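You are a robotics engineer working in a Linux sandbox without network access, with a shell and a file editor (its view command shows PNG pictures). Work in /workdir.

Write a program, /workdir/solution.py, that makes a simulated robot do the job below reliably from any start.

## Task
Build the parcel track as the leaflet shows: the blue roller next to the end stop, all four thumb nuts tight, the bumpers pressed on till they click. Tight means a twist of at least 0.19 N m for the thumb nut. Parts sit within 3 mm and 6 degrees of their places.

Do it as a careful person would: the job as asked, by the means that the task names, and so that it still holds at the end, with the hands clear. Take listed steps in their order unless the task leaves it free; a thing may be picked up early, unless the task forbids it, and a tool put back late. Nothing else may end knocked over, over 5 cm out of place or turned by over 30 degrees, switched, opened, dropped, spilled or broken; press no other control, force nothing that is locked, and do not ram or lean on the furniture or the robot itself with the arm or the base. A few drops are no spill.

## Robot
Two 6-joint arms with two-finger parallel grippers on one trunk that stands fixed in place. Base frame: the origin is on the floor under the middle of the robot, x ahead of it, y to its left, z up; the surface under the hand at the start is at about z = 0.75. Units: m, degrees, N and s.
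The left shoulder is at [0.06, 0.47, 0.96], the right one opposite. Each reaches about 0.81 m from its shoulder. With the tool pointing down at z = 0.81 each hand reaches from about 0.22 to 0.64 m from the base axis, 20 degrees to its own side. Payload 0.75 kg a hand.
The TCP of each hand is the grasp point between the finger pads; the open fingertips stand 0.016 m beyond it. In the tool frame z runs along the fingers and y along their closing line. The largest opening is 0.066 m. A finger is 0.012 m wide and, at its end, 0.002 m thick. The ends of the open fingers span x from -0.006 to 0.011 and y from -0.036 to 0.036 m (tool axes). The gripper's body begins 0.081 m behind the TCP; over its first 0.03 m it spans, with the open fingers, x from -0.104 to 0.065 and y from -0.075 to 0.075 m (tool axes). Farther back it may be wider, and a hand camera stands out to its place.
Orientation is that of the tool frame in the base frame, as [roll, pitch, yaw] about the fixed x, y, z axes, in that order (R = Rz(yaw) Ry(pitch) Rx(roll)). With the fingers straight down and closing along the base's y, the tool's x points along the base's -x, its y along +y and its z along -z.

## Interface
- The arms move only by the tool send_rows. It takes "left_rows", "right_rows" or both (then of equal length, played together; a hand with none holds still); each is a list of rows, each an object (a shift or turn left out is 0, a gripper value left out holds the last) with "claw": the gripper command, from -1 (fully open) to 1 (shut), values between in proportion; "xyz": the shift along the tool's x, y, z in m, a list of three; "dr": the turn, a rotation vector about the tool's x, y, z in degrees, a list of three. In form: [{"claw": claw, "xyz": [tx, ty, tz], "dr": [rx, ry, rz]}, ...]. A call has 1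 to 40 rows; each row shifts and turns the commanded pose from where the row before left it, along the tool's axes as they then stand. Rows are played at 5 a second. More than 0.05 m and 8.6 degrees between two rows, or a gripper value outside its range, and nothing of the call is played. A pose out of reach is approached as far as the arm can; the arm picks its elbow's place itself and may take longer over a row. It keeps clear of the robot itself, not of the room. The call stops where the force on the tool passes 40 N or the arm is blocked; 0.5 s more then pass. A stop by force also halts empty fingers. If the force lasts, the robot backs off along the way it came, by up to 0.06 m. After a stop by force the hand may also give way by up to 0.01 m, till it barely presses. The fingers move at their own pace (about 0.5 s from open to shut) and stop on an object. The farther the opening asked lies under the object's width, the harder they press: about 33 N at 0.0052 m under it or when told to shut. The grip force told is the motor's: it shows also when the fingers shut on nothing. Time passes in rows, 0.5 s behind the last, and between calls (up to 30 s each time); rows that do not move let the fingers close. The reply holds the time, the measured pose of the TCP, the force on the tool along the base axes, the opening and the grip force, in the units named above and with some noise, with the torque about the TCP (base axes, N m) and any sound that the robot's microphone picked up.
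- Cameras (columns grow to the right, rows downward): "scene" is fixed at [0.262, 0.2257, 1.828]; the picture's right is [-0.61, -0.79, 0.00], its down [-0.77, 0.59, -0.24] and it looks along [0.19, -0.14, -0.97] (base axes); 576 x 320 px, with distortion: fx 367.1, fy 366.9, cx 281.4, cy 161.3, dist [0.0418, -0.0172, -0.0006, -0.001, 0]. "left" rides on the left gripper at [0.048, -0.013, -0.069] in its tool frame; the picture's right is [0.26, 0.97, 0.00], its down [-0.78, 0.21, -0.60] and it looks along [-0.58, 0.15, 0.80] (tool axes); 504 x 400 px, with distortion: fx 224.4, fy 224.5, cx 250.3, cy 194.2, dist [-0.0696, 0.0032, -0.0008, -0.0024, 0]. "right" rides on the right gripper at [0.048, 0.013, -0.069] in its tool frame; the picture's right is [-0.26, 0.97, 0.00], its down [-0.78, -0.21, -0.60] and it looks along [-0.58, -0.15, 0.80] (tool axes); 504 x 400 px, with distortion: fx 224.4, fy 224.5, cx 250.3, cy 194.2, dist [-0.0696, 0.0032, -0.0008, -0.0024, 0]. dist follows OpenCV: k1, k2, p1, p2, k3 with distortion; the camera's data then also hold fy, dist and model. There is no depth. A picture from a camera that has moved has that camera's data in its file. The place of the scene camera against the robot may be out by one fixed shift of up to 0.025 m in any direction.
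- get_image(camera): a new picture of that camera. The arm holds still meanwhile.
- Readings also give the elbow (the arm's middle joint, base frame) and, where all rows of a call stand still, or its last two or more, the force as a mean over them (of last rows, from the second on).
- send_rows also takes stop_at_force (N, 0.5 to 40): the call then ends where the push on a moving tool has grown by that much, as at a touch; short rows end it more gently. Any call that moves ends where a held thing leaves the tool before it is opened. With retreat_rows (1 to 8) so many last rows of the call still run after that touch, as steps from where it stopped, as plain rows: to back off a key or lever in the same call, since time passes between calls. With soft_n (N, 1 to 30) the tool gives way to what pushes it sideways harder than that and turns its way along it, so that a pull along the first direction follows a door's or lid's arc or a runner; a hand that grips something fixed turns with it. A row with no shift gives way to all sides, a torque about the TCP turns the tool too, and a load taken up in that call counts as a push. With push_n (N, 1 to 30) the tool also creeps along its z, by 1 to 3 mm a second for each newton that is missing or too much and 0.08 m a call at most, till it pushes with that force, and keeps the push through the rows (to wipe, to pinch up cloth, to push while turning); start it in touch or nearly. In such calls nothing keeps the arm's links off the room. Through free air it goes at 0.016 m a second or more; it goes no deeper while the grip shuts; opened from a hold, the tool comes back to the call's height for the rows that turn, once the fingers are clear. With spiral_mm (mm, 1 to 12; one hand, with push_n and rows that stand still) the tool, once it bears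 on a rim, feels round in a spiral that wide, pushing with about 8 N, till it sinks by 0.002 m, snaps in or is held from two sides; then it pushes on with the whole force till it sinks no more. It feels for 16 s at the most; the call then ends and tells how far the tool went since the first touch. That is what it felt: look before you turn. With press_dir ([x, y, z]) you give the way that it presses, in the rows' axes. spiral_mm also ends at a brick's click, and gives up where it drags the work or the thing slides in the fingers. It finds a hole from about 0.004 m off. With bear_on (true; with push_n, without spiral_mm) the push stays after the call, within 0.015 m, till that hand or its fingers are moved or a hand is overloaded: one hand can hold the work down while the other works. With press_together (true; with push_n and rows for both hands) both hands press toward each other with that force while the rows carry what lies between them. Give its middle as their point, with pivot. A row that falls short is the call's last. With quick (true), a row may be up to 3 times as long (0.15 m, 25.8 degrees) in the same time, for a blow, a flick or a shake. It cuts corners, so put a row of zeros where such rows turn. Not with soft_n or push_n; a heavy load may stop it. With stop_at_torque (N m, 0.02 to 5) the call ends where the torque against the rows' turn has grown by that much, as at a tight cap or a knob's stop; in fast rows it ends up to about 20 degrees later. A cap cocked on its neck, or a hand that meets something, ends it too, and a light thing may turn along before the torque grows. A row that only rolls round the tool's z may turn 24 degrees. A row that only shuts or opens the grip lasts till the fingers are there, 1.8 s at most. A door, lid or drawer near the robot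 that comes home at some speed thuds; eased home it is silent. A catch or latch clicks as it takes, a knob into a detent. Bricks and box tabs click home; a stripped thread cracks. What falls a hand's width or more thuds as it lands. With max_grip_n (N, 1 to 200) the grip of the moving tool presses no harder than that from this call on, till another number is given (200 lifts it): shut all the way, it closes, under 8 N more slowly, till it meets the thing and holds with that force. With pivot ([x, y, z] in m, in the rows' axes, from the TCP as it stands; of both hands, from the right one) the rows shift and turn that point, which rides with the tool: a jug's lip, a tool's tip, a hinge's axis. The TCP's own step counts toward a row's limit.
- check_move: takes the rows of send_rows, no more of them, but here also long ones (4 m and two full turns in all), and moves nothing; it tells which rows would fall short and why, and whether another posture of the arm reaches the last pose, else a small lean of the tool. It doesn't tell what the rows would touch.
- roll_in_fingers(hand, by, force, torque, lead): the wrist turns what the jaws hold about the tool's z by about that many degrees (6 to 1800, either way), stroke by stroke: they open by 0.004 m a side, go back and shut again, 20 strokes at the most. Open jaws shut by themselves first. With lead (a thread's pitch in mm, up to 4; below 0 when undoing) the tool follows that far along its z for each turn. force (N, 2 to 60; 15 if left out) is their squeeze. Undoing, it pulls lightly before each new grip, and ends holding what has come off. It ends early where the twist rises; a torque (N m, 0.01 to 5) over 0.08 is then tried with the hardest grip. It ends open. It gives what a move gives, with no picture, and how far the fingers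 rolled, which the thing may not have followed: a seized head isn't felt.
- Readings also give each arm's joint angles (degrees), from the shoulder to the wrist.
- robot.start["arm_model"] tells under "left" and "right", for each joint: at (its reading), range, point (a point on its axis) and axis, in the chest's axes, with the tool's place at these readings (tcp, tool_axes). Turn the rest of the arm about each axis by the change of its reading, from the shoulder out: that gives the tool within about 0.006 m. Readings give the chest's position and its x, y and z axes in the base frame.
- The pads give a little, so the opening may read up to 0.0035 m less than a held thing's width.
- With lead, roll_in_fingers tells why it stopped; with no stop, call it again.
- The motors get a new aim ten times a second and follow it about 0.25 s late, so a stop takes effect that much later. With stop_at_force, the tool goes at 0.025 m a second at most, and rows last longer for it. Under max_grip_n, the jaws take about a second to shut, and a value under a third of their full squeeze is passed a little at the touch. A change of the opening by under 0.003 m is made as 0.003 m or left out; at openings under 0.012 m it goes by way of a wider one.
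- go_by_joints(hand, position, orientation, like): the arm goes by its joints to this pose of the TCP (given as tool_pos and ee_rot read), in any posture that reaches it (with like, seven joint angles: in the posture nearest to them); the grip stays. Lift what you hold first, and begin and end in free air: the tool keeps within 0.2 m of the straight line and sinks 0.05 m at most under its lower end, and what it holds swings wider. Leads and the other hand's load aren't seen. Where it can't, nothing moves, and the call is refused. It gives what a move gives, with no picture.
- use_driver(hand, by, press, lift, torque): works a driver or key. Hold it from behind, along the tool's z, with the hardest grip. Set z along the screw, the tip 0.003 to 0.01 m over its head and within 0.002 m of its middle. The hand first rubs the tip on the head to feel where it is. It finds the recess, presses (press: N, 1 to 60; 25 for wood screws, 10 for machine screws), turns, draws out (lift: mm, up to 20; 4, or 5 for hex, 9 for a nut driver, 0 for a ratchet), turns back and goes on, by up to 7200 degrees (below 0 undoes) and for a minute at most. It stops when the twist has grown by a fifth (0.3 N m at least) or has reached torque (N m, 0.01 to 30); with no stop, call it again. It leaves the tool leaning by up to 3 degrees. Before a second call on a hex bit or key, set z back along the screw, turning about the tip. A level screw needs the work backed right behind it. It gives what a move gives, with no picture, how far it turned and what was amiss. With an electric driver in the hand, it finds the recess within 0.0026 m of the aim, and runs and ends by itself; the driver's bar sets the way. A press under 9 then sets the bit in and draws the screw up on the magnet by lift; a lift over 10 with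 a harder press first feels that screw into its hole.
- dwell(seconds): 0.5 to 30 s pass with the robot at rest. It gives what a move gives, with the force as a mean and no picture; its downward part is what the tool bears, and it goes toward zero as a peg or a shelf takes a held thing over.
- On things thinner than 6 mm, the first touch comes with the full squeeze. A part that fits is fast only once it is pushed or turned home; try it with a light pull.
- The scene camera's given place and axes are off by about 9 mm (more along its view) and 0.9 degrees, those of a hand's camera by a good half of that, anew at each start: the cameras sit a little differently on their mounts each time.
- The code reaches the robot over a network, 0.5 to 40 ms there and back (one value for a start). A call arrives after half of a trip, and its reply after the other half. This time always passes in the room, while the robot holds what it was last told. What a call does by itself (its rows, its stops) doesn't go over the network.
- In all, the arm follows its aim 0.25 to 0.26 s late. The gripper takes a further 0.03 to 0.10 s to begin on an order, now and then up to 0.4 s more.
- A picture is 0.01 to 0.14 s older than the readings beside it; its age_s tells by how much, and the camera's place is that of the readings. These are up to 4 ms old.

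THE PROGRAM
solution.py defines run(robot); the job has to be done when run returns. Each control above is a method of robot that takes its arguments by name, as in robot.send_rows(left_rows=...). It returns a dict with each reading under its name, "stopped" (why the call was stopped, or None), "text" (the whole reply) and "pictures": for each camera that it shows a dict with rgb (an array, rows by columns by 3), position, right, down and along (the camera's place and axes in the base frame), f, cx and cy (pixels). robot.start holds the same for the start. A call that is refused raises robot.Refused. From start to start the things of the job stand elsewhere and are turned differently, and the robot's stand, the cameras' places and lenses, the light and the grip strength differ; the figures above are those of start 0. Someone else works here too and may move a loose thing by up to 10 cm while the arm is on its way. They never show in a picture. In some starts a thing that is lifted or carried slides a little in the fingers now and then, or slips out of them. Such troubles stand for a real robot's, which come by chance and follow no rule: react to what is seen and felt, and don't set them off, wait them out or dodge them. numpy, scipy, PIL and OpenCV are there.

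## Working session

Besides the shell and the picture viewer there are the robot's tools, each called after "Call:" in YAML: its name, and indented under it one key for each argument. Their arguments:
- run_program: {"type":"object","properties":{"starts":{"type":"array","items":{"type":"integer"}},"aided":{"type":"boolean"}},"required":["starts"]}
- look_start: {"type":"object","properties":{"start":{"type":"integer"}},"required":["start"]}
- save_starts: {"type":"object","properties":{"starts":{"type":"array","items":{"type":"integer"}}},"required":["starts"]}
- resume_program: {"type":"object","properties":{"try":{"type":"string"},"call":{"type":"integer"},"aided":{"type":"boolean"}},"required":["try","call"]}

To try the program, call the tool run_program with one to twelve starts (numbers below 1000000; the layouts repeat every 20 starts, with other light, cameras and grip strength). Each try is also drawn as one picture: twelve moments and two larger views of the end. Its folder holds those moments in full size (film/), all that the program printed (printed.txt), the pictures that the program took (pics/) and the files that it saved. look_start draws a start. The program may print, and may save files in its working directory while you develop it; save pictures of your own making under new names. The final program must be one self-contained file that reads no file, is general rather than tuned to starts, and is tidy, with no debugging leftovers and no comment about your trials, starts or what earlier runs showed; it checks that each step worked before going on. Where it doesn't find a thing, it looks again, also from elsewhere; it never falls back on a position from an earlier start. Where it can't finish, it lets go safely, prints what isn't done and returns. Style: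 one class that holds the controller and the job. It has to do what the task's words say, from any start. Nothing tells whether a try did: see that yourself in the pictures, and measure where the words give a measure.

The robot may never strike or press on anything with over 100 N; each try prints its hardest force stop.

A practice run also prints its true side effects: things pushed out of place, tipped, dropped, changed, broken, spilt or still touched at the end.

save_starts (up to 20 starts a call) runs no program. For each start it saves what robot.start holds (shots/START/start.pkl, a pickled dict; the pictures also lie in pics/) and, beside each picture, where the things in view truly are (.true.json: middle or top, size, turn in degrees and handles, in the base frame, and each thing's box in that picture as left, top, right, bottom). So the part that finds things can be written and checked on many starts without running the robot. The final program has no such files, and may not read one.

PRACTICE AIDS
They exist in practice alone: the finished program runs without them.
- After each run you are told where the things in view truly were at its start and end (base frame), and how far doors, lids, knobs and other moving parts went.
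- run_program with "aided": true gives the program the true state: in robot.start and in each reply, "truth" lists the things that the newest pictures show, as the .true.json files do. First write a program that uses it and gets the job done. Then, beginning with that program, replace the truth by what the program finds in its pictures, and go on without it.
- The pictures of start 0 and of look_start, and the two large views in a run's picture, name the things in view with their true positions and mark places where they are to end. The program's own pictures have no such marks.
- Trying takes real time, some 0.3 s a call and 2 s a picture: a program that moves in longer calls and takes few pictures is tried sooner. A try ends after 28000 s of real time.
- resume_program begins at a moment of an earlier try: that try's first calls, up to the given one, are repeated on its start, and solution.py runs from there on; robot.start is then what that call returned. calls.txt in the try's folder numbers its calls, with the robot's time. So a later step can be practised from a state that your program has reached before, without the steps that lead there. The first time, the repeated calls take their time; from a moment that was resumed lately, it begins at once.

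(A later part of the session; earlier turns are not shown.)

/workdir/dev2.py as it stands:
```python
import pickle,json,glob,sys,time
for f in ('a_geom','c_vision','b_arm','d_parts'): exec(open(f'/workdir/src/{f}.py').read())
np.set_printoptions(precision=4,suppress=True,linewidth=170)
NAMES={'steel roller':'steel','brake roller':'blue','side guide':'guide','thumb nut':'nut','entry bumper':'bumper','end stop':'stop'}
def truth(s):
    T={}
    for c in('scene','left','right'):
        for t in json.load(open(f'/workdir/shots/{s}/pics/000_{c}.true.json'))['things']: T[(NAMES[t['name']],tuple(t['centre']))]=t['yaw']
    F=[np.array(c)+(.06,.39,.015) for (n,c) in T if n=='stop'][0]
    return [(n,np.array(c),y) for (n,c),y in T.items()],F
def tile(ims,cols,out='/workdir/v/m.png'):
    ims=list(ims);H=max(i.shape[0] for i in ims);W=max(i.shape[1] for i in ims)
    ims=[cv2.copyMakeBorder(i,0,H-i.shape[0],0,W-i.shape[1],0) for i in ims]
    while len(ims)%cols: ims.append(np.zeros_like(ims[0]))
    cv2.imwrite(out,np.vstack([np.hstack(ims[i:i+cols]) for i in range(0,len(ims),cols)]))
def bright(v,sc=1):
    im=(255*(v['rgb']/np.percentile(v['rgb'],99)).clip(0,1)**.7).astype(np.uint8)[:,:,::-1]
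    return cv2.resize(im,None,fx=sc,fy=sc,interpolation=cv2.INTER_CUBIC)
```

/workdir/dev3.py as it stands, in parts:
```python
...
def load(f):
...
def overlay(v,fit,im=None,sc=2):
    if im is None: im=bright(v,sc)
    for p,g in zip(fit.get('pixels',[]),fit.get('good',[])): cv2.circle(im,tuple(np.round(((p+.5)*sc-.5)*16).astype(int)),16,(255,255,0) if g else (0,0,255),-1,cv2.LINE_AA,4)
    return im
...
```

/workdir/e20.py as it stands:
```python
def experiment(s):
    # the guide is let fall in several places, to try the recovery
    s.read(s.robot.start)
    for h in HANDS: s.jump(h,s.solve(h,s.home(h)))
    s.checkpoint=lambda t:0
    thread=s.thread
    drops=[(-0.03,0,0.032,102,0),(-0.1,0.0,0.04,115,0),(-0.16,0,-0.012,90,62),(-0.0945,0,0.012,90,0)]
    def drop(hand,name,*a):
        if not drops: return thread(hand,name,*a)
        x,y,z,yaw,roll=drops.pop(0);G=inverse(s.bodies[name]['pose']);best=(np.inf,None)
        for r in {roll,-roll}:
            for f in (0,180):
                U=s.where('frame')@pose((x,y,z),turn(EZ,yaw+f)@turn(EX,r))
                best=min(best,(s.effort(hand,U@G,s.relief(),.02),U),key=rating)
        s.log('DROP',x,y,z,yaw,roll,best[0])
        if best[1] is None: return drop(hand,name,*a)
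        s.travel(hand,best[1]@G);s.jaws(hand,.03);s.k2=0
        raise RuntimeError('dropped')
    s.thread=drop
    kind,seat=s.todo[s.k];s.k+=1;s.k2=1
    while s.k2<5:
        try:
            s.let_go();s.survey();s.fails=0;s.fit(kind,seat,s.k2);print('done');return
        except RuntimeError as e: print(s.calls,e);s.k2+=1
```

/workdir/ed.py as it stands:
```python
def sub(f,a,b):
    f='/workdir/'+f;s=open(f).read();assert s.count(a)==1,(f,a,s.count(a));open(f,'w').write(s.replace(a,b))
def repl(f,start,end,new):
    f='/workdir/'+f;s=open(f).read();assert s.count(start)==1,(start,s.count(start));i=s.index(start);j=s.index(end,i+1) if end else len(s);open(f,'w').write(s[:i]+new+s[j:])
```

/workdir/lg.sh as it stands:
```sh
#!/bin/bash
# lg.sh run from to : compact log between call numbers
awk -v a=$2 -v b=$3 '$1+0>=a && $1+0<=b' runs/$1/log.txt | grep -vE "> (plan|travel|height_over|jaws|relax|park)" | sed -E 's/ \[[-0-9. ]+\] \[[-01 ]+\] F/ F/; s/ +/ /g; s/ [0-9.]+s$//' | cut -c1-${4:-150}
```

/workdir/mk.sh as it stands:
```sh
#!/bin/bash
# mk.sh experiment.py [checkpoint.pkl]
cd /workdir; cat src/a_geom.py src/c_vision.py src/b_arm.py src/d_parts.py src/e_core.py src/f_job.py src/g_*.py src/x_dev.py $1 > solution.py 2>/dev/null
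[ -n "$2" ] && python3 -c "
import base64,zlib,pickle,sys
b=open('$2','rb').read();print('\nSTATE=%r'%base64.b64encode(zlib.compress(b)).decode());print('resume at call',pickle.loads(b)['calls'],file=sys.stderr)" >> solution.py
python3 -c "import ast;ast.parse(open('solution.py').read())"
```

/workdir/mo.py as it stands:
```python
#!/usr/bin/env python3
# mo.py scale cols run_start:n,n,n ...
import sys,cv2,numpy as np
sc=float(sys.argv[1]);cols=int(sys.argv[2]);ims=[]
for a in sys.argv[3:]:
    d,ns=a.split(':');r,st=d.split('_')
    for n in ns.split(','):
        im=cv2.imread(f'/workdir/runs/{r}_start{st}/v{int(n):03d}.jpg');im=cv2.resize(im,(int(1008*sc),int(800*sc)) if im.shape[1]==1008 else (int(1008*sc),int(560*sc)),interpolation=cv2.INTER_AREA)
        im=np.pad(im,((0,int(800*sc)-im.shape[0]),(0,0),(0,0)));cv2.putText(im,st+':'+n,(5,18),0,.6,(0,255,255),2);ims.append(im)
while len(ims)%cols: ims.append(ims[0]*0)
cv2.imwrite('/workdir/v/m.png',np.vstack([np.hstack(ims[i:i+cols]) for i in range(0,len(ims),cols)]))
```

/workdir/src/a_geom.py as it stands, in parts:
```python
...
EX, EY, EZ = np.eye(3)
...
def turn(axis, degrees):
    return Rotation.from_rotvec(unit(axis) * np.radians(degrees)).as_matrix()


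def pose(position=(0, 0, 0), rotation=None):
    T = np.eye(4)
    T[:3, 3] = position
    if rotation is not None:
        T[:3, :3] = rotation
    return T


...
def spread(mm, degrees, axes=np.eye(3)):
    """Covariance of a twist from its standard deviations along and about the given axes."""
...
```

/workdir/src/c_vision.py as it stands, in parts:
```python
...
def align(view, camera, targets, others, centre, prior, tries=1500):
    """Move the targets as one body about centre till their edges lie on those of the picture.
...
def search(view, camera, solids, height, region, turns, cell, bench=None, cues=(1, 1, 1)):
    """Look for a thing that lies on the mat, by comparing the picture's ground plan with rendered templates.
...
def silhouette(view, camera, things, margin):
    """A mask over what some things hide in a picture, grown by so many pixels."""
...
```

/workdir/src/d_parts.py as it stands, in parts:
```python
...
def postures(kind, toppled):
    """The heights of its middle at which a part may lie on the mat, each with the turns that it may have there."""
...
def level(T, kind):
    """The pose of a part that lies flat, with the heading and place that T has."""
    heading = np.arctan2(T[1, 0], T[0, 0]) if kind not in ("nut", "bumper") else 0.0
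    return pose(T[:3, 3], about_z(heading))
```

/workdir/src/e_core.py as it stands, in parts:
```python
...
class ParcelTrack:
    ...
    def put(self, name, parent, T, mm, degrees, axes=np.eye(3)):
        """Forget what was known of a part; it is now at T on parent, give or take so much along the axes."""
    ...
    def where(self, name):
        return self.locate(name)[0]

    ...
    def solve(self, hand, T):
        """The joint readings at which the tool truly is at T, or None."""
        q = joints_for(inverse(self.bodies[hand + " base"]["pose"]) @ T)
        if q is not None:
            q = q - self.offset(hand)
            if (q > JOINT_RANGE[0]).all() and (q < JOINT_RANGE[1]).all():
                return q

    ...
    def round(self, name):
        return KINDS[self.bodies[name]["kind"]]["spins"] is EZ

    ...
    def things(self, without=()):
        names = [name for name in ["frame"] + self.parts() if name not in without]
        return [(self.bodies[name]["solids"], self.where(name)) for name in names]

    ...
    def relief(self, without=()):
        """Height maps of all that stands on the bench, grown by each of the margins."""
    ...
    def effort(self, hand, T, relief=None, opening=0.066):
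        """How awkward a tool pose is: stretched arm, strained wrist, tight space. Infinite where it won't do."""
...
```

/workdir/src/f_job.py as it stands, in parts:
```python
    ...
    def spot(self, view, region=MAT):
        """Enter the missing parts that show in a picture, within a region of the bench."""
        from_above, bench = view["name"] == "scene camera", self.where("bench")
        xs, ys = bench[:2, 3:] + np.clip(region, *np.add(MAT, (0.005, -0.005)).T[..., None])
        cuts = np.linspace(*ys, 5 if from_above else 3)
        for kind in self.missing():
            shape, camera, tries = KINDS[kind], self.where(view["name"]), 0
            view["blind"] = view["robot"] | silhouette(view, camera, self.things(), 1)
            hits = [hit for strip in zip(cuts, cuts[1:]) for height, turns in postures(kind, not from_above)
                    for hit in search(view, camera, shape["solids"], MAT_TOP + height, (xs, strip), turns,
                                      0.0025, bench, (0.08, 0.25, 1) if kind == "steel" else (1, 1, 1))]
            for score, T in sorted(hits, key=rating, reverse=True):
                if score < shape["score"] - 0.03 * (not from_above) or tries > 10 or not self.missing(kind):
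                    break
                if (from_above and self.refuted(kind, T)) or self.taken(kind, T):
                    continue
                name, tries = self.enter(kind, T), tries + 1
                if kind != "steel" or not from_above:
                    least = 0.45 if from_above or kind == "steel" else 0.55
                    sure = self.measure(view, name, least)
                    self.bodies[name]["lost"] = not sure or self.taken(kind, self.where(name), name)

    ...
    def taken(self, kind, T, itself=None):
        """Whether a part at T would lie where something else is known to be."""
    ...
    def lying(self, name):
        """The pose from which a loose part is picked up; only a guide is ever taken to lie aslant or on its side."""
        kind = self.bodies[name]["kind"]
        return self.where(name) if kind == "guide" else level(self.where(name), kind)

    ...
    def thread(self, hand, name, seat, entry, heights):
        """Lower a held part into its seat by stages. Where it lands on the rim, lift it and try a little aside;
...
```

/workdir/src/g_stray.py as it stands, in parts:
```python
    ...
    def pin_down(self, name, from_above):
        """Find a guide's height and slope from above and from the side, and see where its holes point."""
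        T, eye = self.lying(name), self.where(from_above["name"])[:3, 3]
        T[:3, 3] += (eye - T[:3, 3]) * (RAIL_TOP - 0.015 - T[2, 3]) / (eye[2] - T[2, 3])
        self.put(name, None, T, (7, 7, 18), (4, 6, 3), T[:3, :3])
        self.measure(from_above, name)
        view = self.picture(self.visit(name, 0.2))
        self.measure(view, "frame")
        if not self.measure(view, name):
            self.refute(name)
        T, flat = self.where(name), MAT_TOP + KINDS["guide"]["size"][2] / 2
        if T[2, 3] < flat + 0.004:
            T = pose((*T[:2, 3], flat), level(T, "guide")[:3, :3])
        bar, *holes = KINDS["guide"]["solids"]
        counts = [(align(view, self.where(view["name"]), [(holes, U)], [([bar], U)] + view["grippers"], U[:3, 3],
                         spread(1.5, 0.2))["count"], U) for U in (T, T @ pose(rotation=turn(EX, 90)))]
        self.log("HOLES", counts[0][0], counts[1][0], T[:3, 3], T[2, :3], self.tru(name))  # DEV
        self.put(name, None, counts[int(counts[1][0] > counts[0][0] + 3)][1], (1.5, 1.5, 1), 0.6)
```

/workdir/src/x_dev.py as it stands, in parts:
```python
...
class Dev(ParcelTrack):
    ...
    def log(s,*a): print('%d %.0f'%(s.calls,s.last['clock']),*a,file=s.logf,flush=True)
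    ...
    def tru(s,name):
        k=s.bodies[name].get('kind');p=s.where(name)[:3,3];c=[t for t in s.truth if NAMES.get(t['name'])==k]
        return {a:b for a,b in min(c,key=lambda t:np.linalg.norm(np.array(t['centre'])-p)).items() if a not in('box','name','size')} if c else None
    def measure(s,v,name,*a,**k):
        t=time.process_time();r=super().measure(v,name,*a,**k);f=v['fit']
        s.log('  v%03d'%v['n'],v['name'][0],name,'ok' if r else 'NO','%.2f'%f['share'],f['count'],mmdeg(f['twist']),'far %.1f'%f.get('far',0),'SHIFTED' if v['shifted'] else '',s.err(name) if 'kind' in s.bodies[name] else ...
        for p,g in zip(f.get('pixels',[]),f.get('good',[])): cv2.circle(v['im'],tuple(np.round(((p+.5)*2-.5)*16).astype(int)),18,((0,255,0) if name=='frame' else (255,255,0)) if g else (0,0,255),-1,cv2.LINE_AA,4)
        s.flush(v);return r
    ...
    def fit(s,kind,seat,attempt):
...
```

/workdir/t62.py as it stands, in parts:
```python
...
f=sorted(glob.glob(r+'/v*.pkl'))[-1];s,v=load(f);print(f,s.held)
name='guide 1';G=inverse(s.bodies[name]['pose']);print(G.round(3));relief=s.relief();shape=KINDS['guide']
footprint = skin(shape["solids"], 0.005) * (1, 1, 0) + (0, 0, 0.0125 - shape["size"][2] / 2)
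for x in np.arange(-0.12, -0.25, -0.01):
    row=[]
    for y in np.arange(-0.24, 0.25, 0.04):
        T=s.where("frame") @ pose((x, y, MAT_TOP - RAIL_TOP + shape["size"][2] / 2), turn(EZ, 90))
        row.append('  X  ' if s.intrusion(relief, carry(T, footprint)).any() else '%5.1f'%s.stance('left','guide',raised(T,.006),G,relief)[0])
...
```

```bash
cd /workdir; ./lg.sh 039_start162 386 492 170 | grep -vE "drive| op |bumper|nut |BELIEVE|frame (ok|NO)" | head -90
```

```text
387 878 FAIL 10 guide neither hand can get at guide 2 ['fit_long', 'fetch', 'rake']
393 891 > survey
394 891 > spot
394 891 v122 s guide 2 ok 0.91 118 [2.1 0.8 -0.3|-0.0 -0.1 0.0] far 0.6 [-3.3 0.2 0. ]
394 891 STEP 10 guide [-0.076 0. 0.007] 2
394 891 > find_fallen_guides
395 891 > pin_down guide 2
395 891 v123 s guide 2 ok 0.90 118 [1.5 -1.2 -6.6|1.3 -5.8 0.2] far 1.5 [-7.2 4.7 20.3]
395 891 > face right 0.2
396 904 face right dist 200 [ 0.6 0. -0.8] [ 57. 37. 69. -18. 63. 67.]
397 904 v124 r guide 2 ok 1.00 359 [4.9 -4.2 -20.3|0.1 3.7 0.2] far 2.8 [-3.5 0.7 1.6]
397 904 HOLES 31 0 [ 0.4655 -0.0293 0.765 ] [0. 0. 1.] {'centre': [0.469, -0.03, 0.765], 'yaw': -90.0, 'tilt': 0, 'foot_top_z': [0.758, 0.772]}
397 904 > fit_long guide 2
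397 904 > fetch guide 2
397 904 plan 6.9 grasp [-68. 0. 13.] tool z [ 0. -0.5 -0.87] q [-39. 50. 71. -36. 44. 67.]
397 904 plan 2.1 grasp [-26. 0. 13.] tool z [-0. 0.34 -0.94] q [ 40. 50. 69. 20. 48. -57.]
397 904 > pick right guide 2
397 904 > seize right guide 2
399 911 v125 r guide 2 ok 0.99 158 [0.5 -1.1 0.8|-0.0 0.1 -0.0] far 1.1 [-3.1 0.1 0. ]
399 911 > grip right guide 2
403 918 DROP -0.03 0 0.032 102 0 inf
403 918 DROP -0.1 0.0 0.04 115 0 inf
403 918 DROP -0.16 0 -0.012 90 62 3.065850434693985
405 928 FAIL 10 guide dropped ['fit_long', 'drop', 'drop', 'drop']
411 942 > survey
412 942 > spot
412 942 STEP 10 guide [-0.076 0. 0.007] 1
412 942 > dropped_in guide
412 942 > face right 0.15
413 955 face right dist 150 [ 0.73 0. -0.69] [ 42. 27. 91. -29. 41. 64.]
414 955 v127 r guide 2 ok 0.50 115 [-2.6 0.6 -9.7|-0.0 -4.4 -0.1] far 3.5 [66.5 2.6 36.6]
414 955 > find_fallen_guides
416 961 FALLEN [(np.float64(0.95), array([ 0.4537, -0.0382, 0.789 ])), (np.float64(0.35), array([ 0.3812, -0.2582, 0.789 ])), (np.float64(0.35), array([ 0.3912, -0.2132, 
416 961 > pin_down guide 2
416 961 v128 s guide 2 ok 0.86 109 [1.9 -0.7 -8.3|1.9 -5.5 0.9] far 1.5 [-7.1 4.1 19.1]
416 961 > face right 0.2
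417 969 face right dist 200 [ 0.6 0. -0.8] [ 57. 34. 75. -19. 60. 68.]
418 969 v129 r guide 2 ok 1.00 350 [4.7 -3.4 -19.3|-0.5 3.4 0.2] far 2.8 [-3.8 0.9 1.8]
418 969 HOLES 35 0 [ 0.4582 -0.0411 0.765 ] [0. 0. 1.] {'centre': [0.462, -0.042, 0.765], 'yaw': -89.0, 'tilt': 0, 'foot_top_z': [0.758, 0.772]}
418 969 > fit_long guide 2
418 969 > fetch guide 2
418 969 plan 6.9 grasp [-70. 0. 12.] tool z [ 0.01 -0.64 -0.77] q [-38. 49. 78. -56. 38. 84.]
418 969 plan 2.1 grasp [-26. 0. 13.] tool z [-0. 0.34 -0.94] q [ 40. 47. 73. 21. 47. -59.]
418 969 > pick right guide 2
418 969 > seize right guide 2
420 975 v130 r guide 2 ok 1.00 157 [0.8 -0.9 0.6|-0.0 -0.1 -0.1] far 1.0 [-3.1 0.3 -0. ]
420 975 > grip right guide 2
424 982 DROP -0.0945 0 0.012 90 0 0.024104462130473226
426 988 FAIL 10 guide dropped ['fit_long', 'drop']
432 1001 > survey
433 1001 > spot
433 1001 v131 s guide 2 ok 0.85 119 [-0.6 0.8 -0.1|-0.0 -0.1 -0.4] far 0.3 [-4.4 0.1 -0. ]
433 1001 STEP 10 guide [-0.076 0. 0.007] 1
433 1001 > find_fallen_guides
434 1001 > pin_down guide 2
434 1001 v132 s guide 2 ok 0.88 115 [2.8 -2.1 -7.9|2.2 -7.8 0.4] far 2.1 [-8.2 4.4 20.4]
434 1001 > face right 0.2
435 1014 face right dist 200 [ 0.6 0. -0.8] [ 52. 41. 62. -17. 64. 61.]
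436 1014 v133 r guide 2 ok 1.00 343 [5.3 -4.0 -20.4|-0.0 5.3 0.1] far 3.1 [-3.9 0.4 1.5]
436 1014 HOLES 31 0 [ 0.5111 -0.0396 0.765 ] [0. 0. 1.] {'centre': [0.515, -0.04, 0.765], 'yaw': -90.0, 'tilt': 0, 'foot_top_z': [0.758, 0.772]}
436 1014 > fit_long guide 2
436 1014 > fetch guide 2
436 1014 plan 4.0 grasp [-46. 0. 13.] tool z [ 0. 0.34 -0.94] q [ 34. 53. 52. 18. 63. -59.]
436 1014 plan 5.3 grasp [-50. 0. 12.] tool z [-0. -0.64 -0.77] q [-34. 59. 46. -42. 56. 66.]
436 1014 > rake guide 2
436 1014 > face right 0.17
437 1017 face right dist 170 [ 0.6 0. -0.8] [ 50. 46. 61. -18. 59. 61.]
438 1017 v134 r guide 2 ok 1.00 343 [0.8 0.2 0.1|0.1 -1.1 -0.0] far 1.8 [-3.3 0.6 0.2]
438 1017 RAKE 4.9697522469891355 right [-0.0491 0.001 0.0146] [ 0.4226 -0.0026 -0.9063] [-1. 0.0061 0. ]
440 1024 v135 r guide 2 ok 1.00 60 [0.1 -0.3 -0.1|0.1 0.1 0.2] far 1.0 [-3.1 0.4 -0. ]
446 1038 FAIL 10 guide neither hand can get at guide 2 ['fit_long', 'fetch', 'rake']
452 1050 > survey
453 1050 > spot
453 1050 v136 s guide 2 ok 0.78 109 [1.1 0.1 -0.1|0.0 -0.1 -0.0] far 0.3 [-3.7 -0.5 0. ]
453 1050 STEP 10 guide [-0.076 0. 0.007] 2
453 1050 > find_fallen_guides
454 1050 > pin_down guide 2
454 1050 v137 s guide 2 ok 0.72 100 [2.7 -2.4 -7.6|2.9 -8.2 0.4] far 2.2 [-7.1 3.7 19.8]
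454 1050 > face right 0.2
455 1064 face right dist 200 [ 0.6 0. -0.8] [ 53. 39. 66. -17. 63. 63.]
456 1064 v138 r guide 2 ok 0.78 298 [5.2 -3.6 -20.0|-0.1 8.6 0.3] far 4.4 [-3. 0.1 1.4]
456 1064 HOLES 0 0 [ 0.498 -0.0399 0.765 ] [0. 0. 1.] {'centre': [0.501, -0.04, 0.765], 'yaw': -90.0, 'tilt': 90, 'foot_top_z': [0.758, 0.773]}
456 1064 > fit_long guide 2
456 1064 > fetch guide 2
456 1064 plan 4.0 grasp [-46. 0. 13.] tool z [ 0. 0.34 -0.94] q [ 34. 53. 52. 18. 63. -59.]
456 1064 plan 5.3 grasp [-50. 0. 12.] tool z [-0. -0.64 -0.77] q [-34. 59. 46. -42. 56. 66.]
456 1064 > rake guide 2
456 1064 > face right 0.17
457 1067 face right dist 170 [ 0.6 0. -0.8] [ 51. 44. 65. -18. 58. 63.]
458 1067 v139 r guide 2 ok 0.71 207 [1.7 -0.5 -1.6|-0.1 1.2 -0.2] far 2.8 [-2.4 -1.3 -0.3]
```

```bash
cd /workdir; ./lg.sh 039_start162 458 500 170 | grep -E "HOLES|RAKE|FAIL|guide 2 (ok|NO)" | head -20; ./lg.sh 039_start162 438 446 170 | grep drive; ./mo.py 0.72 2 039_162:133,138,126,143; ls runs/039_start162/*.pkl | sed 's#.*/##' | tr '\n' ' '
```

```text
458 1067 v139 r guide 2 ok 0.71 207 [1.7 -0.5 -1.6|-0.1 1.2 -0.2] far 2.8 [-2.4 -1.3 -0.3]
458 1067 RAKE -7.129436443856043 right [ 0.0024 -0.0125 0.0147] [ 0.4226 -0.0023 -0.9063] [-1. 0.0054 0. ]
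460 1077 v140 r guide 2 ok 0.52 28 [0.5 -0.4 -0.6|0.2 -0.0 0.2] far 0.9 [-2.1 -1.6 -0.7]
465 1088 FAIL 10 guide neither hand can get at guide 2 ['fit_long', 'fetch', 'rake']
472 1102 v141 s guide 2 ok 0.78 109 [1.2 0.2 -0.1|-0.0 -0.1 -0.5] far 0.3 [-4.2 -0.4 0. ]
473 1102 v142 s guide 2 ok 0.69 95 [2.3 -2.7 -7.2|2.4 -8.2 0.3] far 2.2 [-7.1 3.5 20.1]
475 1115 v143 r guide 2 ok 0.86 328 [4.8 -3.4 -19.3|-0.2 8.3 0.3] far 4.4 [-3.7 0.3 2.7]
475 1115 HOLES 0 0 [ 0.4603 -0.0397 0.765 ] [0. 0. 1.] {'centre': [0.464, -0.04, 0.765], 'yaw': -90.0, 'tilt': 90, 'foot_top_z': [0.758, 0.773]}
477 1121 v144 r guide 2 ok 0.79 119 [0.9 0.1 -1.9|0.2 0.1 -0.2] far 1.9 [-3. 0.3 -0.5]
479 1129 v145 r guide 2 ok 0.76 271 [0.5 -2.5 0.1|0.1 0.7 0.6] far 2.1 [-2.4 -2.3 -0.5]
481 1138 v146 r guide 2 ok 0.72 109 [-0.4 1.9 -0.1|-0.4 0.0 -0.5] far 1.9 [-2.7 -0.3 -0.4]
488 1155 v147 l guide 2 ok 0.76 163 [-0.2 0.3 1.3|0.2 0.6 0.0] far 0.9 [-3.4 0.6 -0. ]
489 1155 v148 r guide 2 ok 0.50 86 [0.0 -0.5 -0.3|-0.6 -0.1 -0.4] far 1.4 [-2.9 0.8 -0. ]
491 1157 v149 l guide 2 ok 0.77 175 [-0.1 0.6 0.5|0.1 0.2 0.0] far 0.9 [-2.4 0.6 0.7]
492 1157 v150 r guide 2 ok 0.49 88 [-0.0 -0.2 -0.2|-0.2 -0.1 -0.0] far 0.9 [-3. 1.1 0.8]
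499 1164 v151 l guide 2 ok 0.77 175 [-0.4 0.4 -0.3|-0.7 0.3 -0.0] far 0.9 [-2.5 0.8 -0.4]
500 1164 v152 r guide 2 ok 0.43 81 [0.0 0.0 -0.2|-0.1 -0.1 0.1] far 0.9 [-2.6 0.8 -0.7]
439 1024 drive r 25 [0.3 0.1 0.8|0.2 -0.3 0.0] F [0.7, 1.1, 2.2]
441 1027 drive r 6 [0.8 -0.3 0.3|-0.2 -0.3 -0.0] F [0.3, 0.4, 1.7]
442 1028 drive r 1 [-0.0 -0.9 -1.1|-0.3 -0.2 0.1] F [1.8, 1.9, 1.8]
443 1029 drive r 1 [0.4 -0.1 0.5|-0.2 -0.2 0.1] F [1.7, 1.8, -4.1]
444 1031 drive r 5 [2.6 0.4 6.6|0.4 -0.6 -0.2] F [-3.3, -3.1, 7.3]
445 1035 drive r 18 [0.4 0.4 -0.0|-0.1 -0.2 0.2] F [6.8, 7.7, -4.2]
446 1038 drive r 7 [-1.2 -0.3 -0.2|-0.1 0.4 0.2] F [0.8, 0.7, -4.1]
v117.pkl v118.pkl v119.pkl v120.pkl v121.pkl v122.pkl v123.pkl v124.pkl v125.pkl v126.pkl v127.pkl v128.pkl v129.pkl v130.pkl v131.pkl v132.pkl v133.pkl v134.pkl v135.pkl v136.pkl v137.pkl v138.pkl v139.pkl v140.pkl v141.pkl v142.pkl v193.pkl v194.pkl v195.pkl v196.pkl v197.pkl v198.pkl v199.pkl v200.pkl v201.pkl v202.pkl v203.pkl v204.pkl v205.pkl v206.pkl v209.pkl v210.pkl v262.pkl v263.pkl v264.pkl v265.pkl v266.pkl v267.pkl v268.pkl v269.pkl v270.pkl v271.pkl v272.pkl v273.pkl v274.pkl v275.pkl 
```

View /workdir/v/m.png

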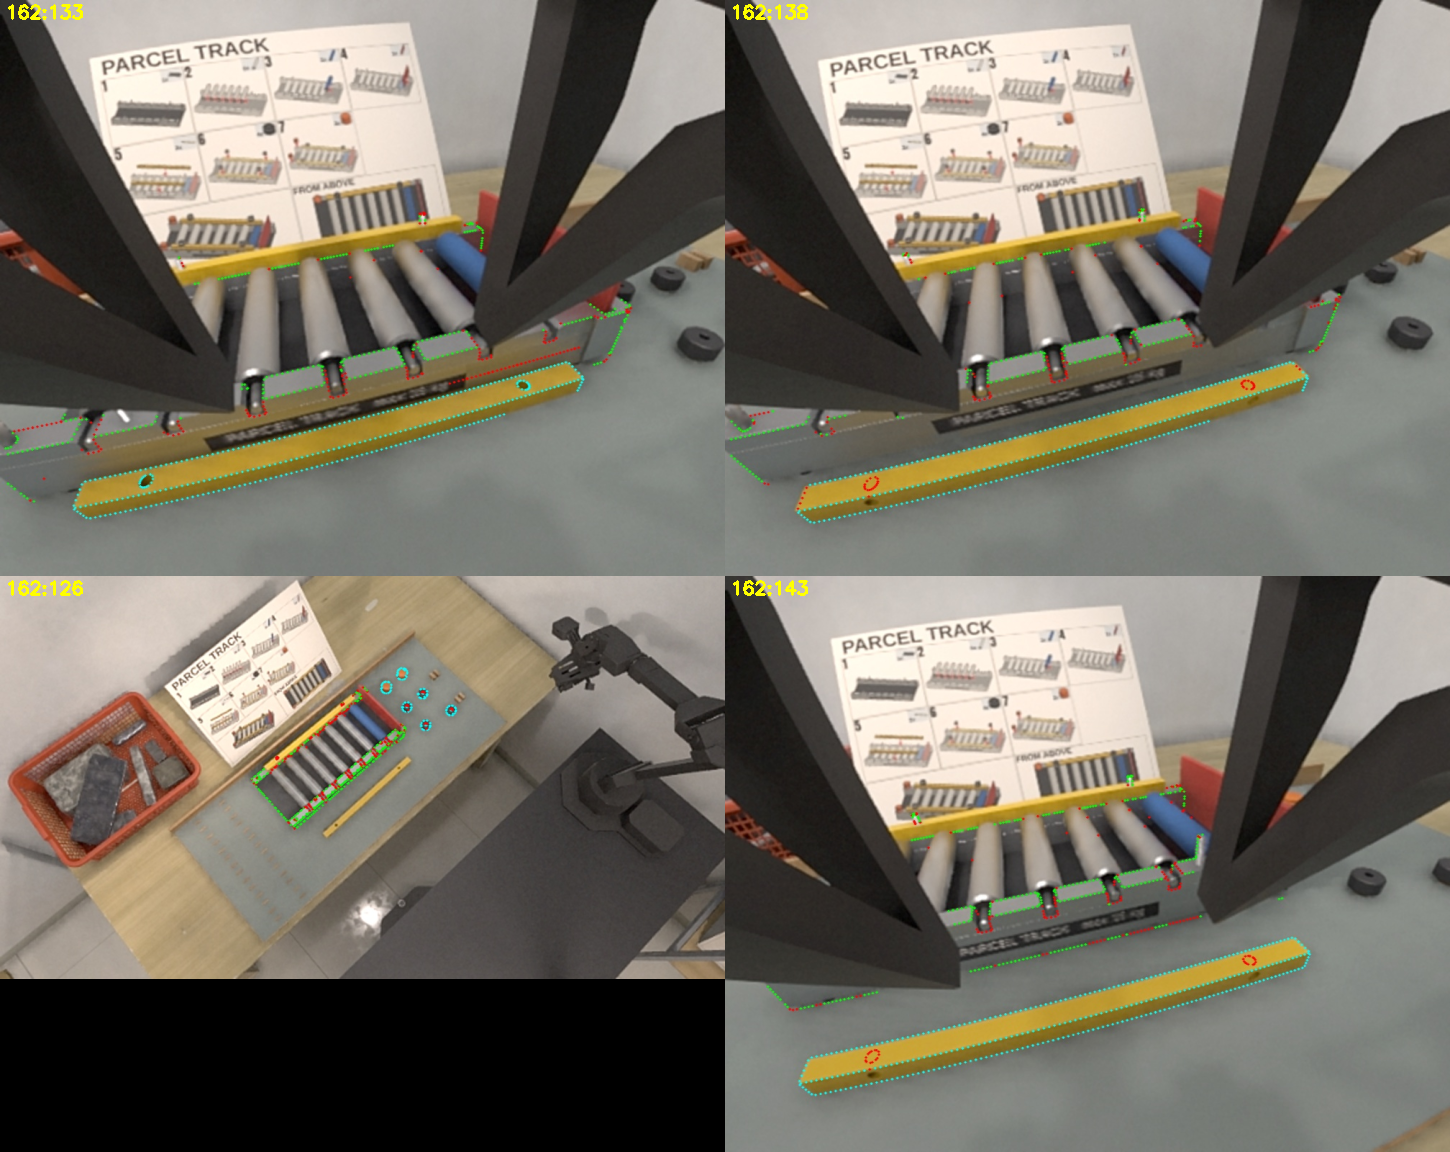

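```bash
cd /workdir; cat > t100.py <<'E'
from dev3 import *
s,v=load('runs/039_start162/v126.pkl');s.mirages=[]
print({n:(b.get('lost'),b['parent'],np.round(s.where(n)[:3,3],3).tolist()) for n,b in s.bodies.items() if b.get('kind')=='guide'})
s.measure(v,'frame',.3,SHOVE)
cam=s.where(v['name']);bench=s.where('bench')
v["blind"] = v["robot"] | silhouette(v, cam, s.things(), 1)
xs, ys = bench[:2, 3:] + np.clip(MAT, *np.add(MAT, (0.005, -0.005)).T[..., None]);cuts=np.linspace(*ys,5)
h,turns=postures('guide',False)[0]
for strip in zip(cuts,cuts[1:]):
    print(strip,[(round(a,2),np.round(T[:2,3],3).tolist(),s.taken('guide',T)) for a,T in search(v,cam,KINDS['guide']['solids'],MAT_TOP+h,(xs,strip),turns,.0025,bench)[:3]])
E
python3 t100.py
```

```text
{'guide 1': (False, 'frame', [0.683, -0.04, 0.811]), 'guide 2': (True, 'right', [0.319, -0.565, 0.929])}
(np.float64(-0.4758546296720403), np.float64(-0.25835462967204026)) [(np.float64(0.52), [0.669, -0.441], False), (np.float64(0.3), [0.561, -0.266], True)]
(np.float64(-0.25835462967204026), np.float64(-0.04085462967204029)) [(np.float64(0.46), [0.714, -0.173], True), (np.float64(0.37), [0.651, -0.231], True), (np.float64(0.37), [0.661, -0.231], True)]
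(np.float64(-0.04085462967204029), np.float64(0.17664537032795968)) [(np.float64(0.32), [0.404, 0.082], False), (np.float64(0.31), [0.406, 0.044], False), (np.float64(0.31), [0.406, -0.033], False)]
(np.float64(0.17664537032795968), np.float64(0.3941453703279597)) [(np.float64(0.29), [0.406, 0.177], False)]
```

```bash
cd /workdir; python3 - <<'E'
from ed import *
sub('src/f_job.py','''        cuts = np.linspace(*ys, 5 if from_above else 3)
''','''        cuts = np.linspace(*ys, 5 if from_above else 3)
        strips = list(zip(cuts - 0.004, cuts[1:] + 0.004))
''')
sub('src/f_job.py','for strip in zip(cuts, cuts[1:]) for','for strip in strips for')
sub('src/g_stray.py','T, eye = self.lying(name), self','T, eye = level(self.where(name), "guide"), self')
repl('src/g_stray.py','        counts = [(align',None,'''        fit = align(view, self.where(view["name"]), [(holes, T)], [([bar], T)] + view["grippers"], T[:3, 3],
                    spread(1.5, 0.2))
        self.log("HOLES", fit["count"], T[:3, 3], T[2, :3], self.tru(name))  # DEV
        self.put(name, None, T @ pose(rotation=turn(EX, 90 * (fit["count"] < 5))), (1.5, 1.5, 1), 0.6)
''')
sub('src/g_stray.py','and see where its holes point."""','and see whether its holes are on top."""')
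sub('e20.py','''drops=[(-0.03,0,0.032,102,0),(-0.1,0.0,0.04,115,0),(-0.16,0,-0.012,90,62),(-0.0945,0,0.012,90,0)]''','''drops=[(-0.03,0,0.04,12,0),(-0.1,0.0,0.045,22,0),(-0.0945,0,0.012,0,0)]''')
sub('e20.py','''        for r in {roll,-roll}:
            for f in (0,180):
                U=s.where('frame')@pose((x,y,z),turn(EZ,yaw+f)@turn(EX,r))
                best=min(best,(s.effort(hand,U@G,s.relief(),.02),U),key=rating)
''','''        relief=s.relief()
        for r,f,w,dy,dx in itertools.product({roll,-roll},(90,270),{yaw,-yaw},(0,-.02,.02),(0,-.015) if yaw else (0,)):
            U=s.where('frame')@pose((x+dx,y+dy,z),turn(EZ,w+f)@turn(EX,r))
            best=min(best,(s.effort(hand,U@G,relief,.02) if s.solve(hand,U@G) is not None else np.inf,U),key=rating)
        if best[1] is None: s.log('NO DROP',[(s.solve(hand,s.where('frame')@pose((x,y,z),turn(EZ,f))@G)) for f in (90,270)])
''')
sub('e20.py',"        if not drops: return thread(hand,name,*a)","        if not drops: s.k2=4;return thread(hand,name,*a)")
E
./mk.sh e20.py runs/037_start162/ck_09.pkl
```

```text
resume at call 369
```

Call:
resume_program:
  try: "037_start162"
  call: 388
  aided: true

```text
start 162: the program ran to its end; ended at 1612 s after 241 calls; force stops 0; side effects: none; picture: runs/040_start162/film.png
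truly, at the start (base frame, m): steel roller middle [0.599, 0.295, 0.771], turned 0.0 degrees; steel roller middle [0.395, 0.295, 0.771], turned 0.0 degrees; steel roller middle [0.65, 0.295, 0.771], turned 0.0 degrees; steel roller middle [0.446, 0.295, 0.771], turned 0.0 degrees; steel roller middle [0.701, 0.295, 0.771], turned 0.0 degrees; steel roller middle [0.548, 0.295, 0.771], turned 0.0 degrees; brake roller middle [0.497, 0.295, 0.771], turned 0.0 degrees; end stop middle [0.55, -0.43, 0.789], turned -90.0 degrees; side guide middle [0.472, -0.05, 0.765], turned -90.0 degrees; side guide middle [0.416, -0.03, 0.765], turned -90.0 degrees; entry bumper middle [0.665, -0.3, 0.769], turned -90.0 degrees; thumb nut middle [0.58, -0.3, 0.767], turned -90.0 degrees; thumb nut middle [0.58, -0.362, 0.767], turned -90.0 degrees; entry bumper middle [0.665, -0.362, 0.769], turned -90.0 degrees; thumb nut middle [0.505, -0.3, 0.767], turned -90.0 degrees; thumb nut middle [0.489, -0.384, 0.767], turned -19.0 degrees
truly, at the end (base frame, m): steel roller middle [0.611, -0.04, 0.796], turned -90.0 degrees; steel roller middle [0.61, 0.051, 0.796], turned -90.0 degrees; steel roller middle [0.61, -0.086, 0.796], turned -90.0 degrees; steel roller middle [0.61, 0.006, 0.796], turned -90.0 degrees; steel roller middle [0.611, -0.132, 0.796], turned -90.0 degrees; steel roller middle [0.611, 0.098, 0.796], turned -90.0 degrees; brake roller middle [0.611, -0.178, 0.796], turned -90.0 degrees; end stop middle [0.611, -0.222, 0.809], turned -90.0 degrees; side guide middle [0.687, -0.04, 0.811], turned -90.0 degrees; side guide middle [0.505, -0.065, 0.801], turned -64.0 degrees; entry bumper middle [0.665, -0.3, 0.769], turned -90.0 degrees; thumb nut middle [0.58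, -0.3, 0.767], turned -90.0 degrees; thumb nut middle [0.58, -0.362, 0.767], turned -90.0 degrees; entry bumper middle [0.665, -0.362, 0.769], turned -90.0 degrees; thumb nut middle [0.505, -0.3, 0.767], turned -90.0 degrees; thumb nut middle [0.489, -0.384, 0.767], turned -19.0 degrees
387 neither hand can get at guide 2
419 dropped
453 dropped
466 guide 2 is not where it was
478 guide 2 is not where it was
544 no side guide is to be found
610 no side guide is to be found
```

```bash
cd /workdir; ./lg.sh 040_start162 415 490 190 | grep -vE "drive| op |bumper|nut |BELIEVE|frame (ok|NO)|> " | head -70
```

```text
417 962 DROP -0.03 0 0.04 12 0 0.049630776827166684
419 969 FAIL 10 guide dropped ['fit_long', 'drop']
426 982 STEP 10 guide [-0.076 0. 0.007] 1
427 993 face right dist 150 [ 0.73 0. -0.69] [ 42. 27. 91. -30. 41. 64.]
428 993 v129 r guide 2 NO 0.23 51 [-0.6 -1.5 0.2|-0.2 0.3 -0.2] far 0.8 [-33.9 20.9 -4.9]
430 999 FALLEN [(np.float64(0.84), array([ 0.5687, -0.0607, 0.789 ])), (np.float64(0.53), array([0.6737, 0.0943, 0.789 ])), (np.float64(0.52), array([ 0.6762, -0.2407, 0.789 ])), (np.float64
430 999 v130 s guide 2 ok 0.66 56 [1.7 -0.7 4.5|-2.4 -1.2 1.4] far 0.8 [ 5.4 -0.4 -22.5]
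431 1007 face right dist 200 [ 0.6 0. -0.8] [ 46. 46. 49. -15. 69. 53.]
432 1007 v131 r guide 2 ok 0.63 218 [-8.2 0.9 23.0|2.7 4.0 0.4] far 2.7 [-1.6 0.6 -1.1]
432 1007 HOLES 0 [ 0.5634 -0.0604 0.8149] [-0.0064 0.049 0.9988] {'centre': [0.565, -0.061, 0.816], 'yaw': -103.0, 'tilt': 90, 'foot_top_z': [0.809, 0.824]}
432 1007 plan 4.0 grasp [-46. 0. 13.] tool z [ 0. 0.34 -0.94] q [ 34. 53. 52. 18. 63. -59.]
432 1007 plan 2.7 grasp [-46. 13. 0.] tool z [ 0.03 0.34 -0.94] q [ 31. 54. 50. 18. 63. -47.]
432 1007 plan 5.3 grasp [-50. 0. 12.] tool z [-0. -0.64 -0.77] q [-34. 59. 46. -42. 56. 66.]
434 1014 v132 r guide 2 ok 0.74 106 [-1.2 0.4 1.6|0.3 0.5 0.2] far 2.0 [-2.6 0.8 -0.6]
441 1029 v133 r guide 2 ok 0.75 122 [1.1 0.0 -0.9|-1.5 -0.5 -1.4] far 1.7 [-2.3 2. 0.7]
444 1037 v134 l guide 2 ok 0.81 122 [0.2 -0.1 0.3|0.1 0.1 0.2] far 1.0 [-2.1 1.3 0.5]
451 1055 DROP -0.1 0.0 0.045 22 0 0.23565358327496352
453 1062 FAIL 10 guide dropped ['fit_long', 'drop']
460 1076 STEP 10 guide [-0.076 0. 0.007] 1
461 1088 face right dist 150 [ 0.73 0. -0.69] [ 42. 27. 91. -30. 41. 65.]
462 1088 v136 r guide 2 NO 0.36 75 [-2.8 0.8 -9.6|-0.2 -4.2 -0.2] far 3.5 [26.3 24.9 10. ]
464 1094 FALLEN [(np.float64(0.88), array([ 0.5037, -0.0707, 0.789 ])), (np.float64(0.87), array([ 0.4937, -0.0482, 0.789 ])), (np.float64(0.6), array([ 0.7037, -0.2432, 0.789 ])), (np.float
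464 1094 v137 s guide 2 ok 0.73 80 [-2.6 3.9 -3.5|-3.8 -1.6 1.2] far 1.1 [ -3.5 -2.4 -16.3]
465 1103 face right dist 200 [ 0.55 0.24 -0.8 ] [45. 30. 81. -9. 49. 30.]
466 1103 v138 r guide 2 NO 0.37 116 [-2.5 2.2 12.4|-8.0 -2.7 -0.7] far 2.5 [ -3.5 -2.4 -16.3]
466 1103 FAIL 10 guide guide 2 is not where it was ['find_fallen_guides', 'pin_down', 'refute']
472 1114 STEP 10 guide [-0.076 0. 0.007] 2
473 1126 face right dist 150 [ 0.73 0. -0.69] [ 42. 27. 91. -29. 41. 64.]
474 1126 v140 r guide 2 NO 0.36 75 [-3.0 0.0 -9.3|-0.0 -4.0 -0.1] far 3.4 [26.3 24.9 10. ]
476 1132 FALLEN [(np.float64(0.88), array([ 0.5037, -0.0707, 0.789 ])), (np.float64(0.87), array([ 0.4937, -0.0482, 0.789 ])), (np.float64(0.6), array([ 0.7037, -0.2432, 0.789 ])), (np.float
476 1132 v141 s guide 2 ok 0.50 67 [-1.7 -1.8 2.4|-0.9 -0.8 1.6] far 0.7 [-13. 15.1 -10.1]
477 1141 face right dist 200 [ 0.55 0.24 -0.8 ] [ 48. 31. 79. -10. 51. 32.]
478 1141 v142 r guide 2 NO 0.20 72 [-1.4 1.6 5.2|-8.4 -5.1 -0.8] far 1.9 [-13. 15.1 -10. ]
478 1141 FAIL 10 guide guide 2 is not where it was ['find_fallen_guides', 'pin_down', 'refute']
484 1152 STEP 10 guide [-0.076 0. 0.007] 3
485 1165 face right dist 150 [ 0.73 0. -0.69] [ 42. 27. 91. -30. 41. 65.]
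486 1165 v144 r guide 2 NO 0.34 72 [-2.8 0.0 -9.5|-0.1 -4.4 -0.2] far 3.5 [26.3 25. 10. ]
488 1171 FALLEN [(np.float64(0.88), array([ 0.5037, -0.0707, 0.789 ])), (np.float64(0.87), array([ 0.4937, -0.0482, 0.789 ])), (np.float64(0.6), array([ 0.7037, -0.2432, 0.789 ])), (np.float
490 1184 face left dist 260 [ 0.41 -0.18 -0.89] [-23. 0. 116. -2. 54. -6.]
```

```bash
cd /workdir; ./mo.py 0.72 2 040_162:131,138,137,142
```

```text
(no output)
```

View /workdir/v/m.png

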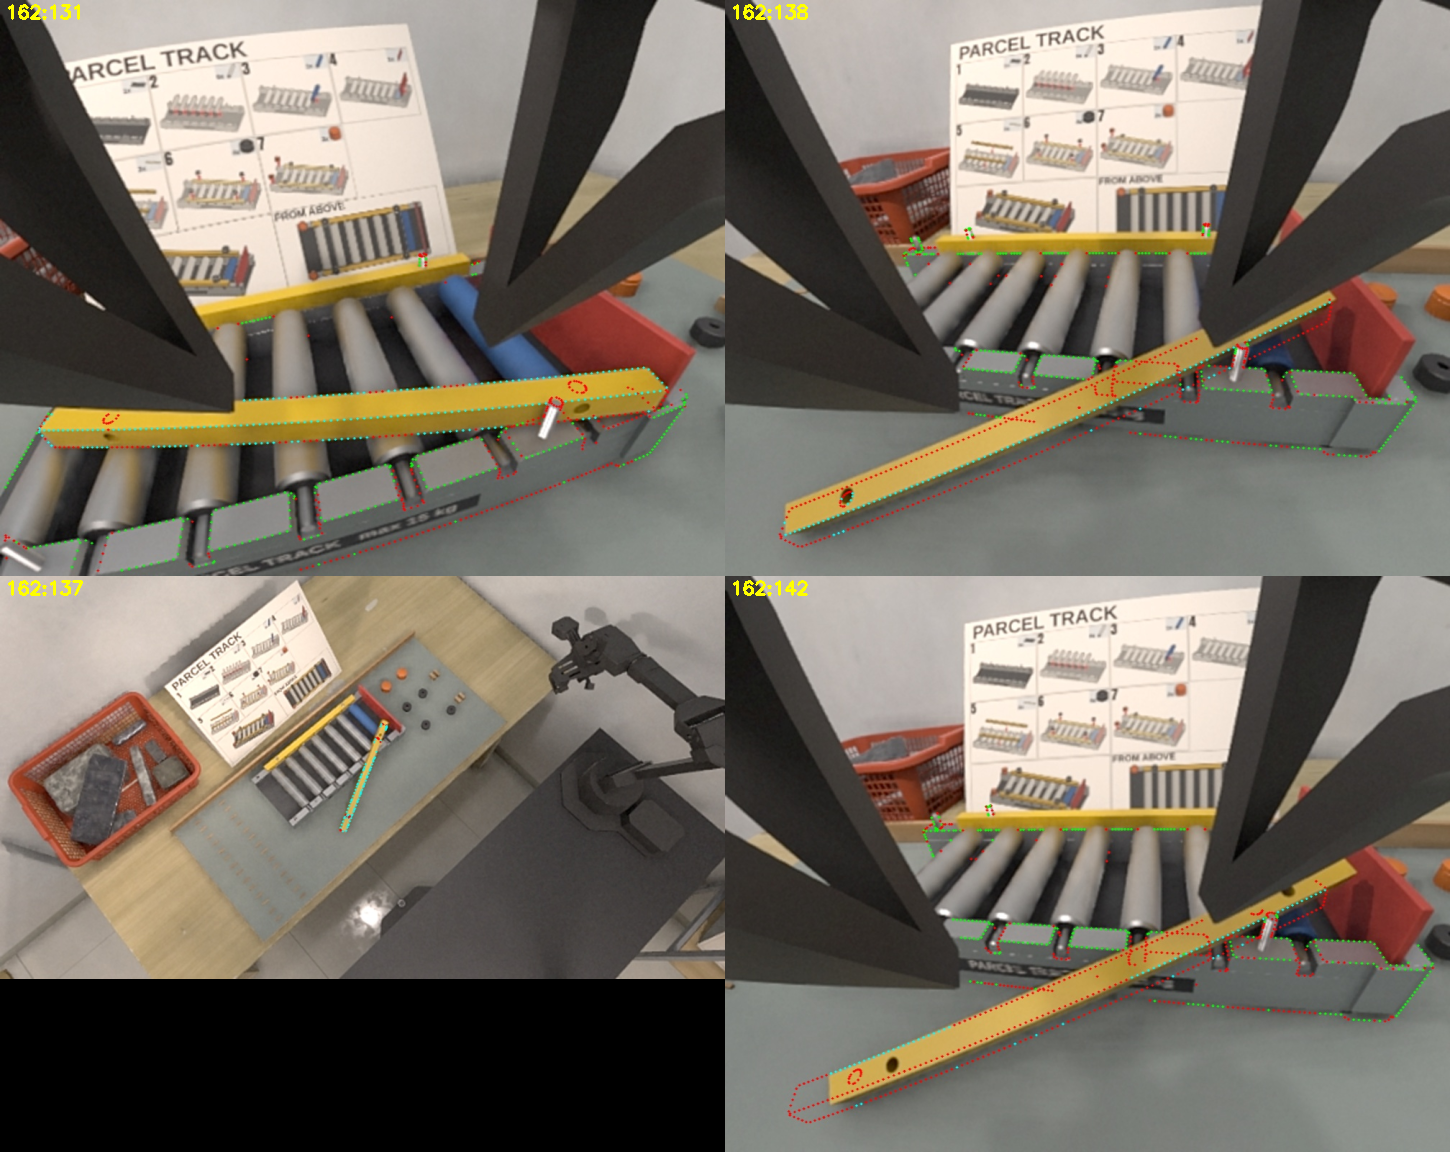

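```bash
cd /workdir; cat > t101.py <<'E'
from dev3 import *
ims=[]
for f in ('040_start162/v138','040_start162/v142','040_start162/v131','039_start162/v138','039_start162/v133'):
    try: s,v=load('runs/%s.pkl'%f)
    except Exception as e: print(f,e);continue
    name='guide 2';s.measure(v,'frame');b=s.bodies[name];P=b['pose'];out=[]
    s.cov[b['span'],b['span']]+=spread(0,(6,0,0),P[:3,:3])
    for roll in (0,-18,18,-36,36):
        b['pose']=P@pose(rotation=turn(EX,roll));s.measure(v,name,2);out.append((v['fit']['share'],v['fit']['count'],roll,v['fit']))
    print(f,[(round(a,2),c,r,round(x.get('far',0),1)) for a,c,r,x in out])
    best=max(out,key=rating);b['pose']=P@pose(rotation=turn(EX,best[2]));s.measure(v,name);s.measure(v,name);T=s.where(name)
    print('   ',v['fit']['share'],T[:3,3],T[2,:3],[(t['centre'],t['yaw'],t['tilt']) for t in s.truth if t['name']=='side guide'][-1:])
    ims.append(cv2.resize(overlay(v,v['fit']),None,fx=.7,fy=.7,interpolation=cv2.INTER_AREA)[::-1,::-1])
cv2.imwrite('v/m.png',np.hstack(ims[:2]))
E
python3 t101.py
```

```text
040_start162/v138 [(0.36, 112, 0, 2.5), (0.82, 259, -18, 3.9), (0.18, 47, 18, 1.8), (0.56, 198, -36, 3.2), (0.8, 202, 36, 3.3)]
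    0.8435218203060956 [ 0.4992 -0.0659  0.8054] [-0.2254 -0.4571  0.8604] [([0.505, -0.065, 0.801], -64.0, 153)]
040_start162/v142 [(0.45, 170, 0, 4.3), (0.6, 226, -18, 3.3), (0.11, 32, 18, 0.7), (0.56, 214, -36, 2.7), (0.73, 192, 36, 3.2)]
    0.7252533586134605 [ 0.4888 -0.0468  0.8045] [-0.1958  0.7503  0.6314] [([0.505, -0.065, 0.801], -64.0, 153)]
040_start162/v131 [(0.6, 213, 0, 2.1), (0.6, 213, -18, 4.0), (0.6, 213, 18, 2.9), (0.2, 54, -36, 2.3), (0.31, 113, 36, 3.4)]
    0.5666586495174276 [ 0.5632 -0.0603  0.8152] [-0.0098  0.0515  0.9986] [([0.565, -0.061, 0.816], -103.0, 90)]
039_start162/v138 [(0.81, 320, 0, 2.8), (0.8, 306, -18, 4.8), (0.81, 321, 18, 2.9), (0.52, 215, -36, 2.8), (0.77, 270, 36, 4.8)]
    0.7504148974110629 [ 0.498  -0.0388  0.7662] [-0.0009  0.0227  0.9997] [([0.501, -0.04, 0.765], -90.0, 90)]
039_start162/v133 [(1.0, 356, 0, 2.3), (1.0, 348, -18, 4.2), (1.0, 360, 18, 2.9), (0.49, 208, -36, 3.0), (1.0, 359, 36, 5.2)]
    0.9899171953301108 [ 0.5113 -0.0393  0.7662] [ 0.0013 -0.0323  0.9995] [([0.515, -0.04, 0.765], -90.0, 0)]
```

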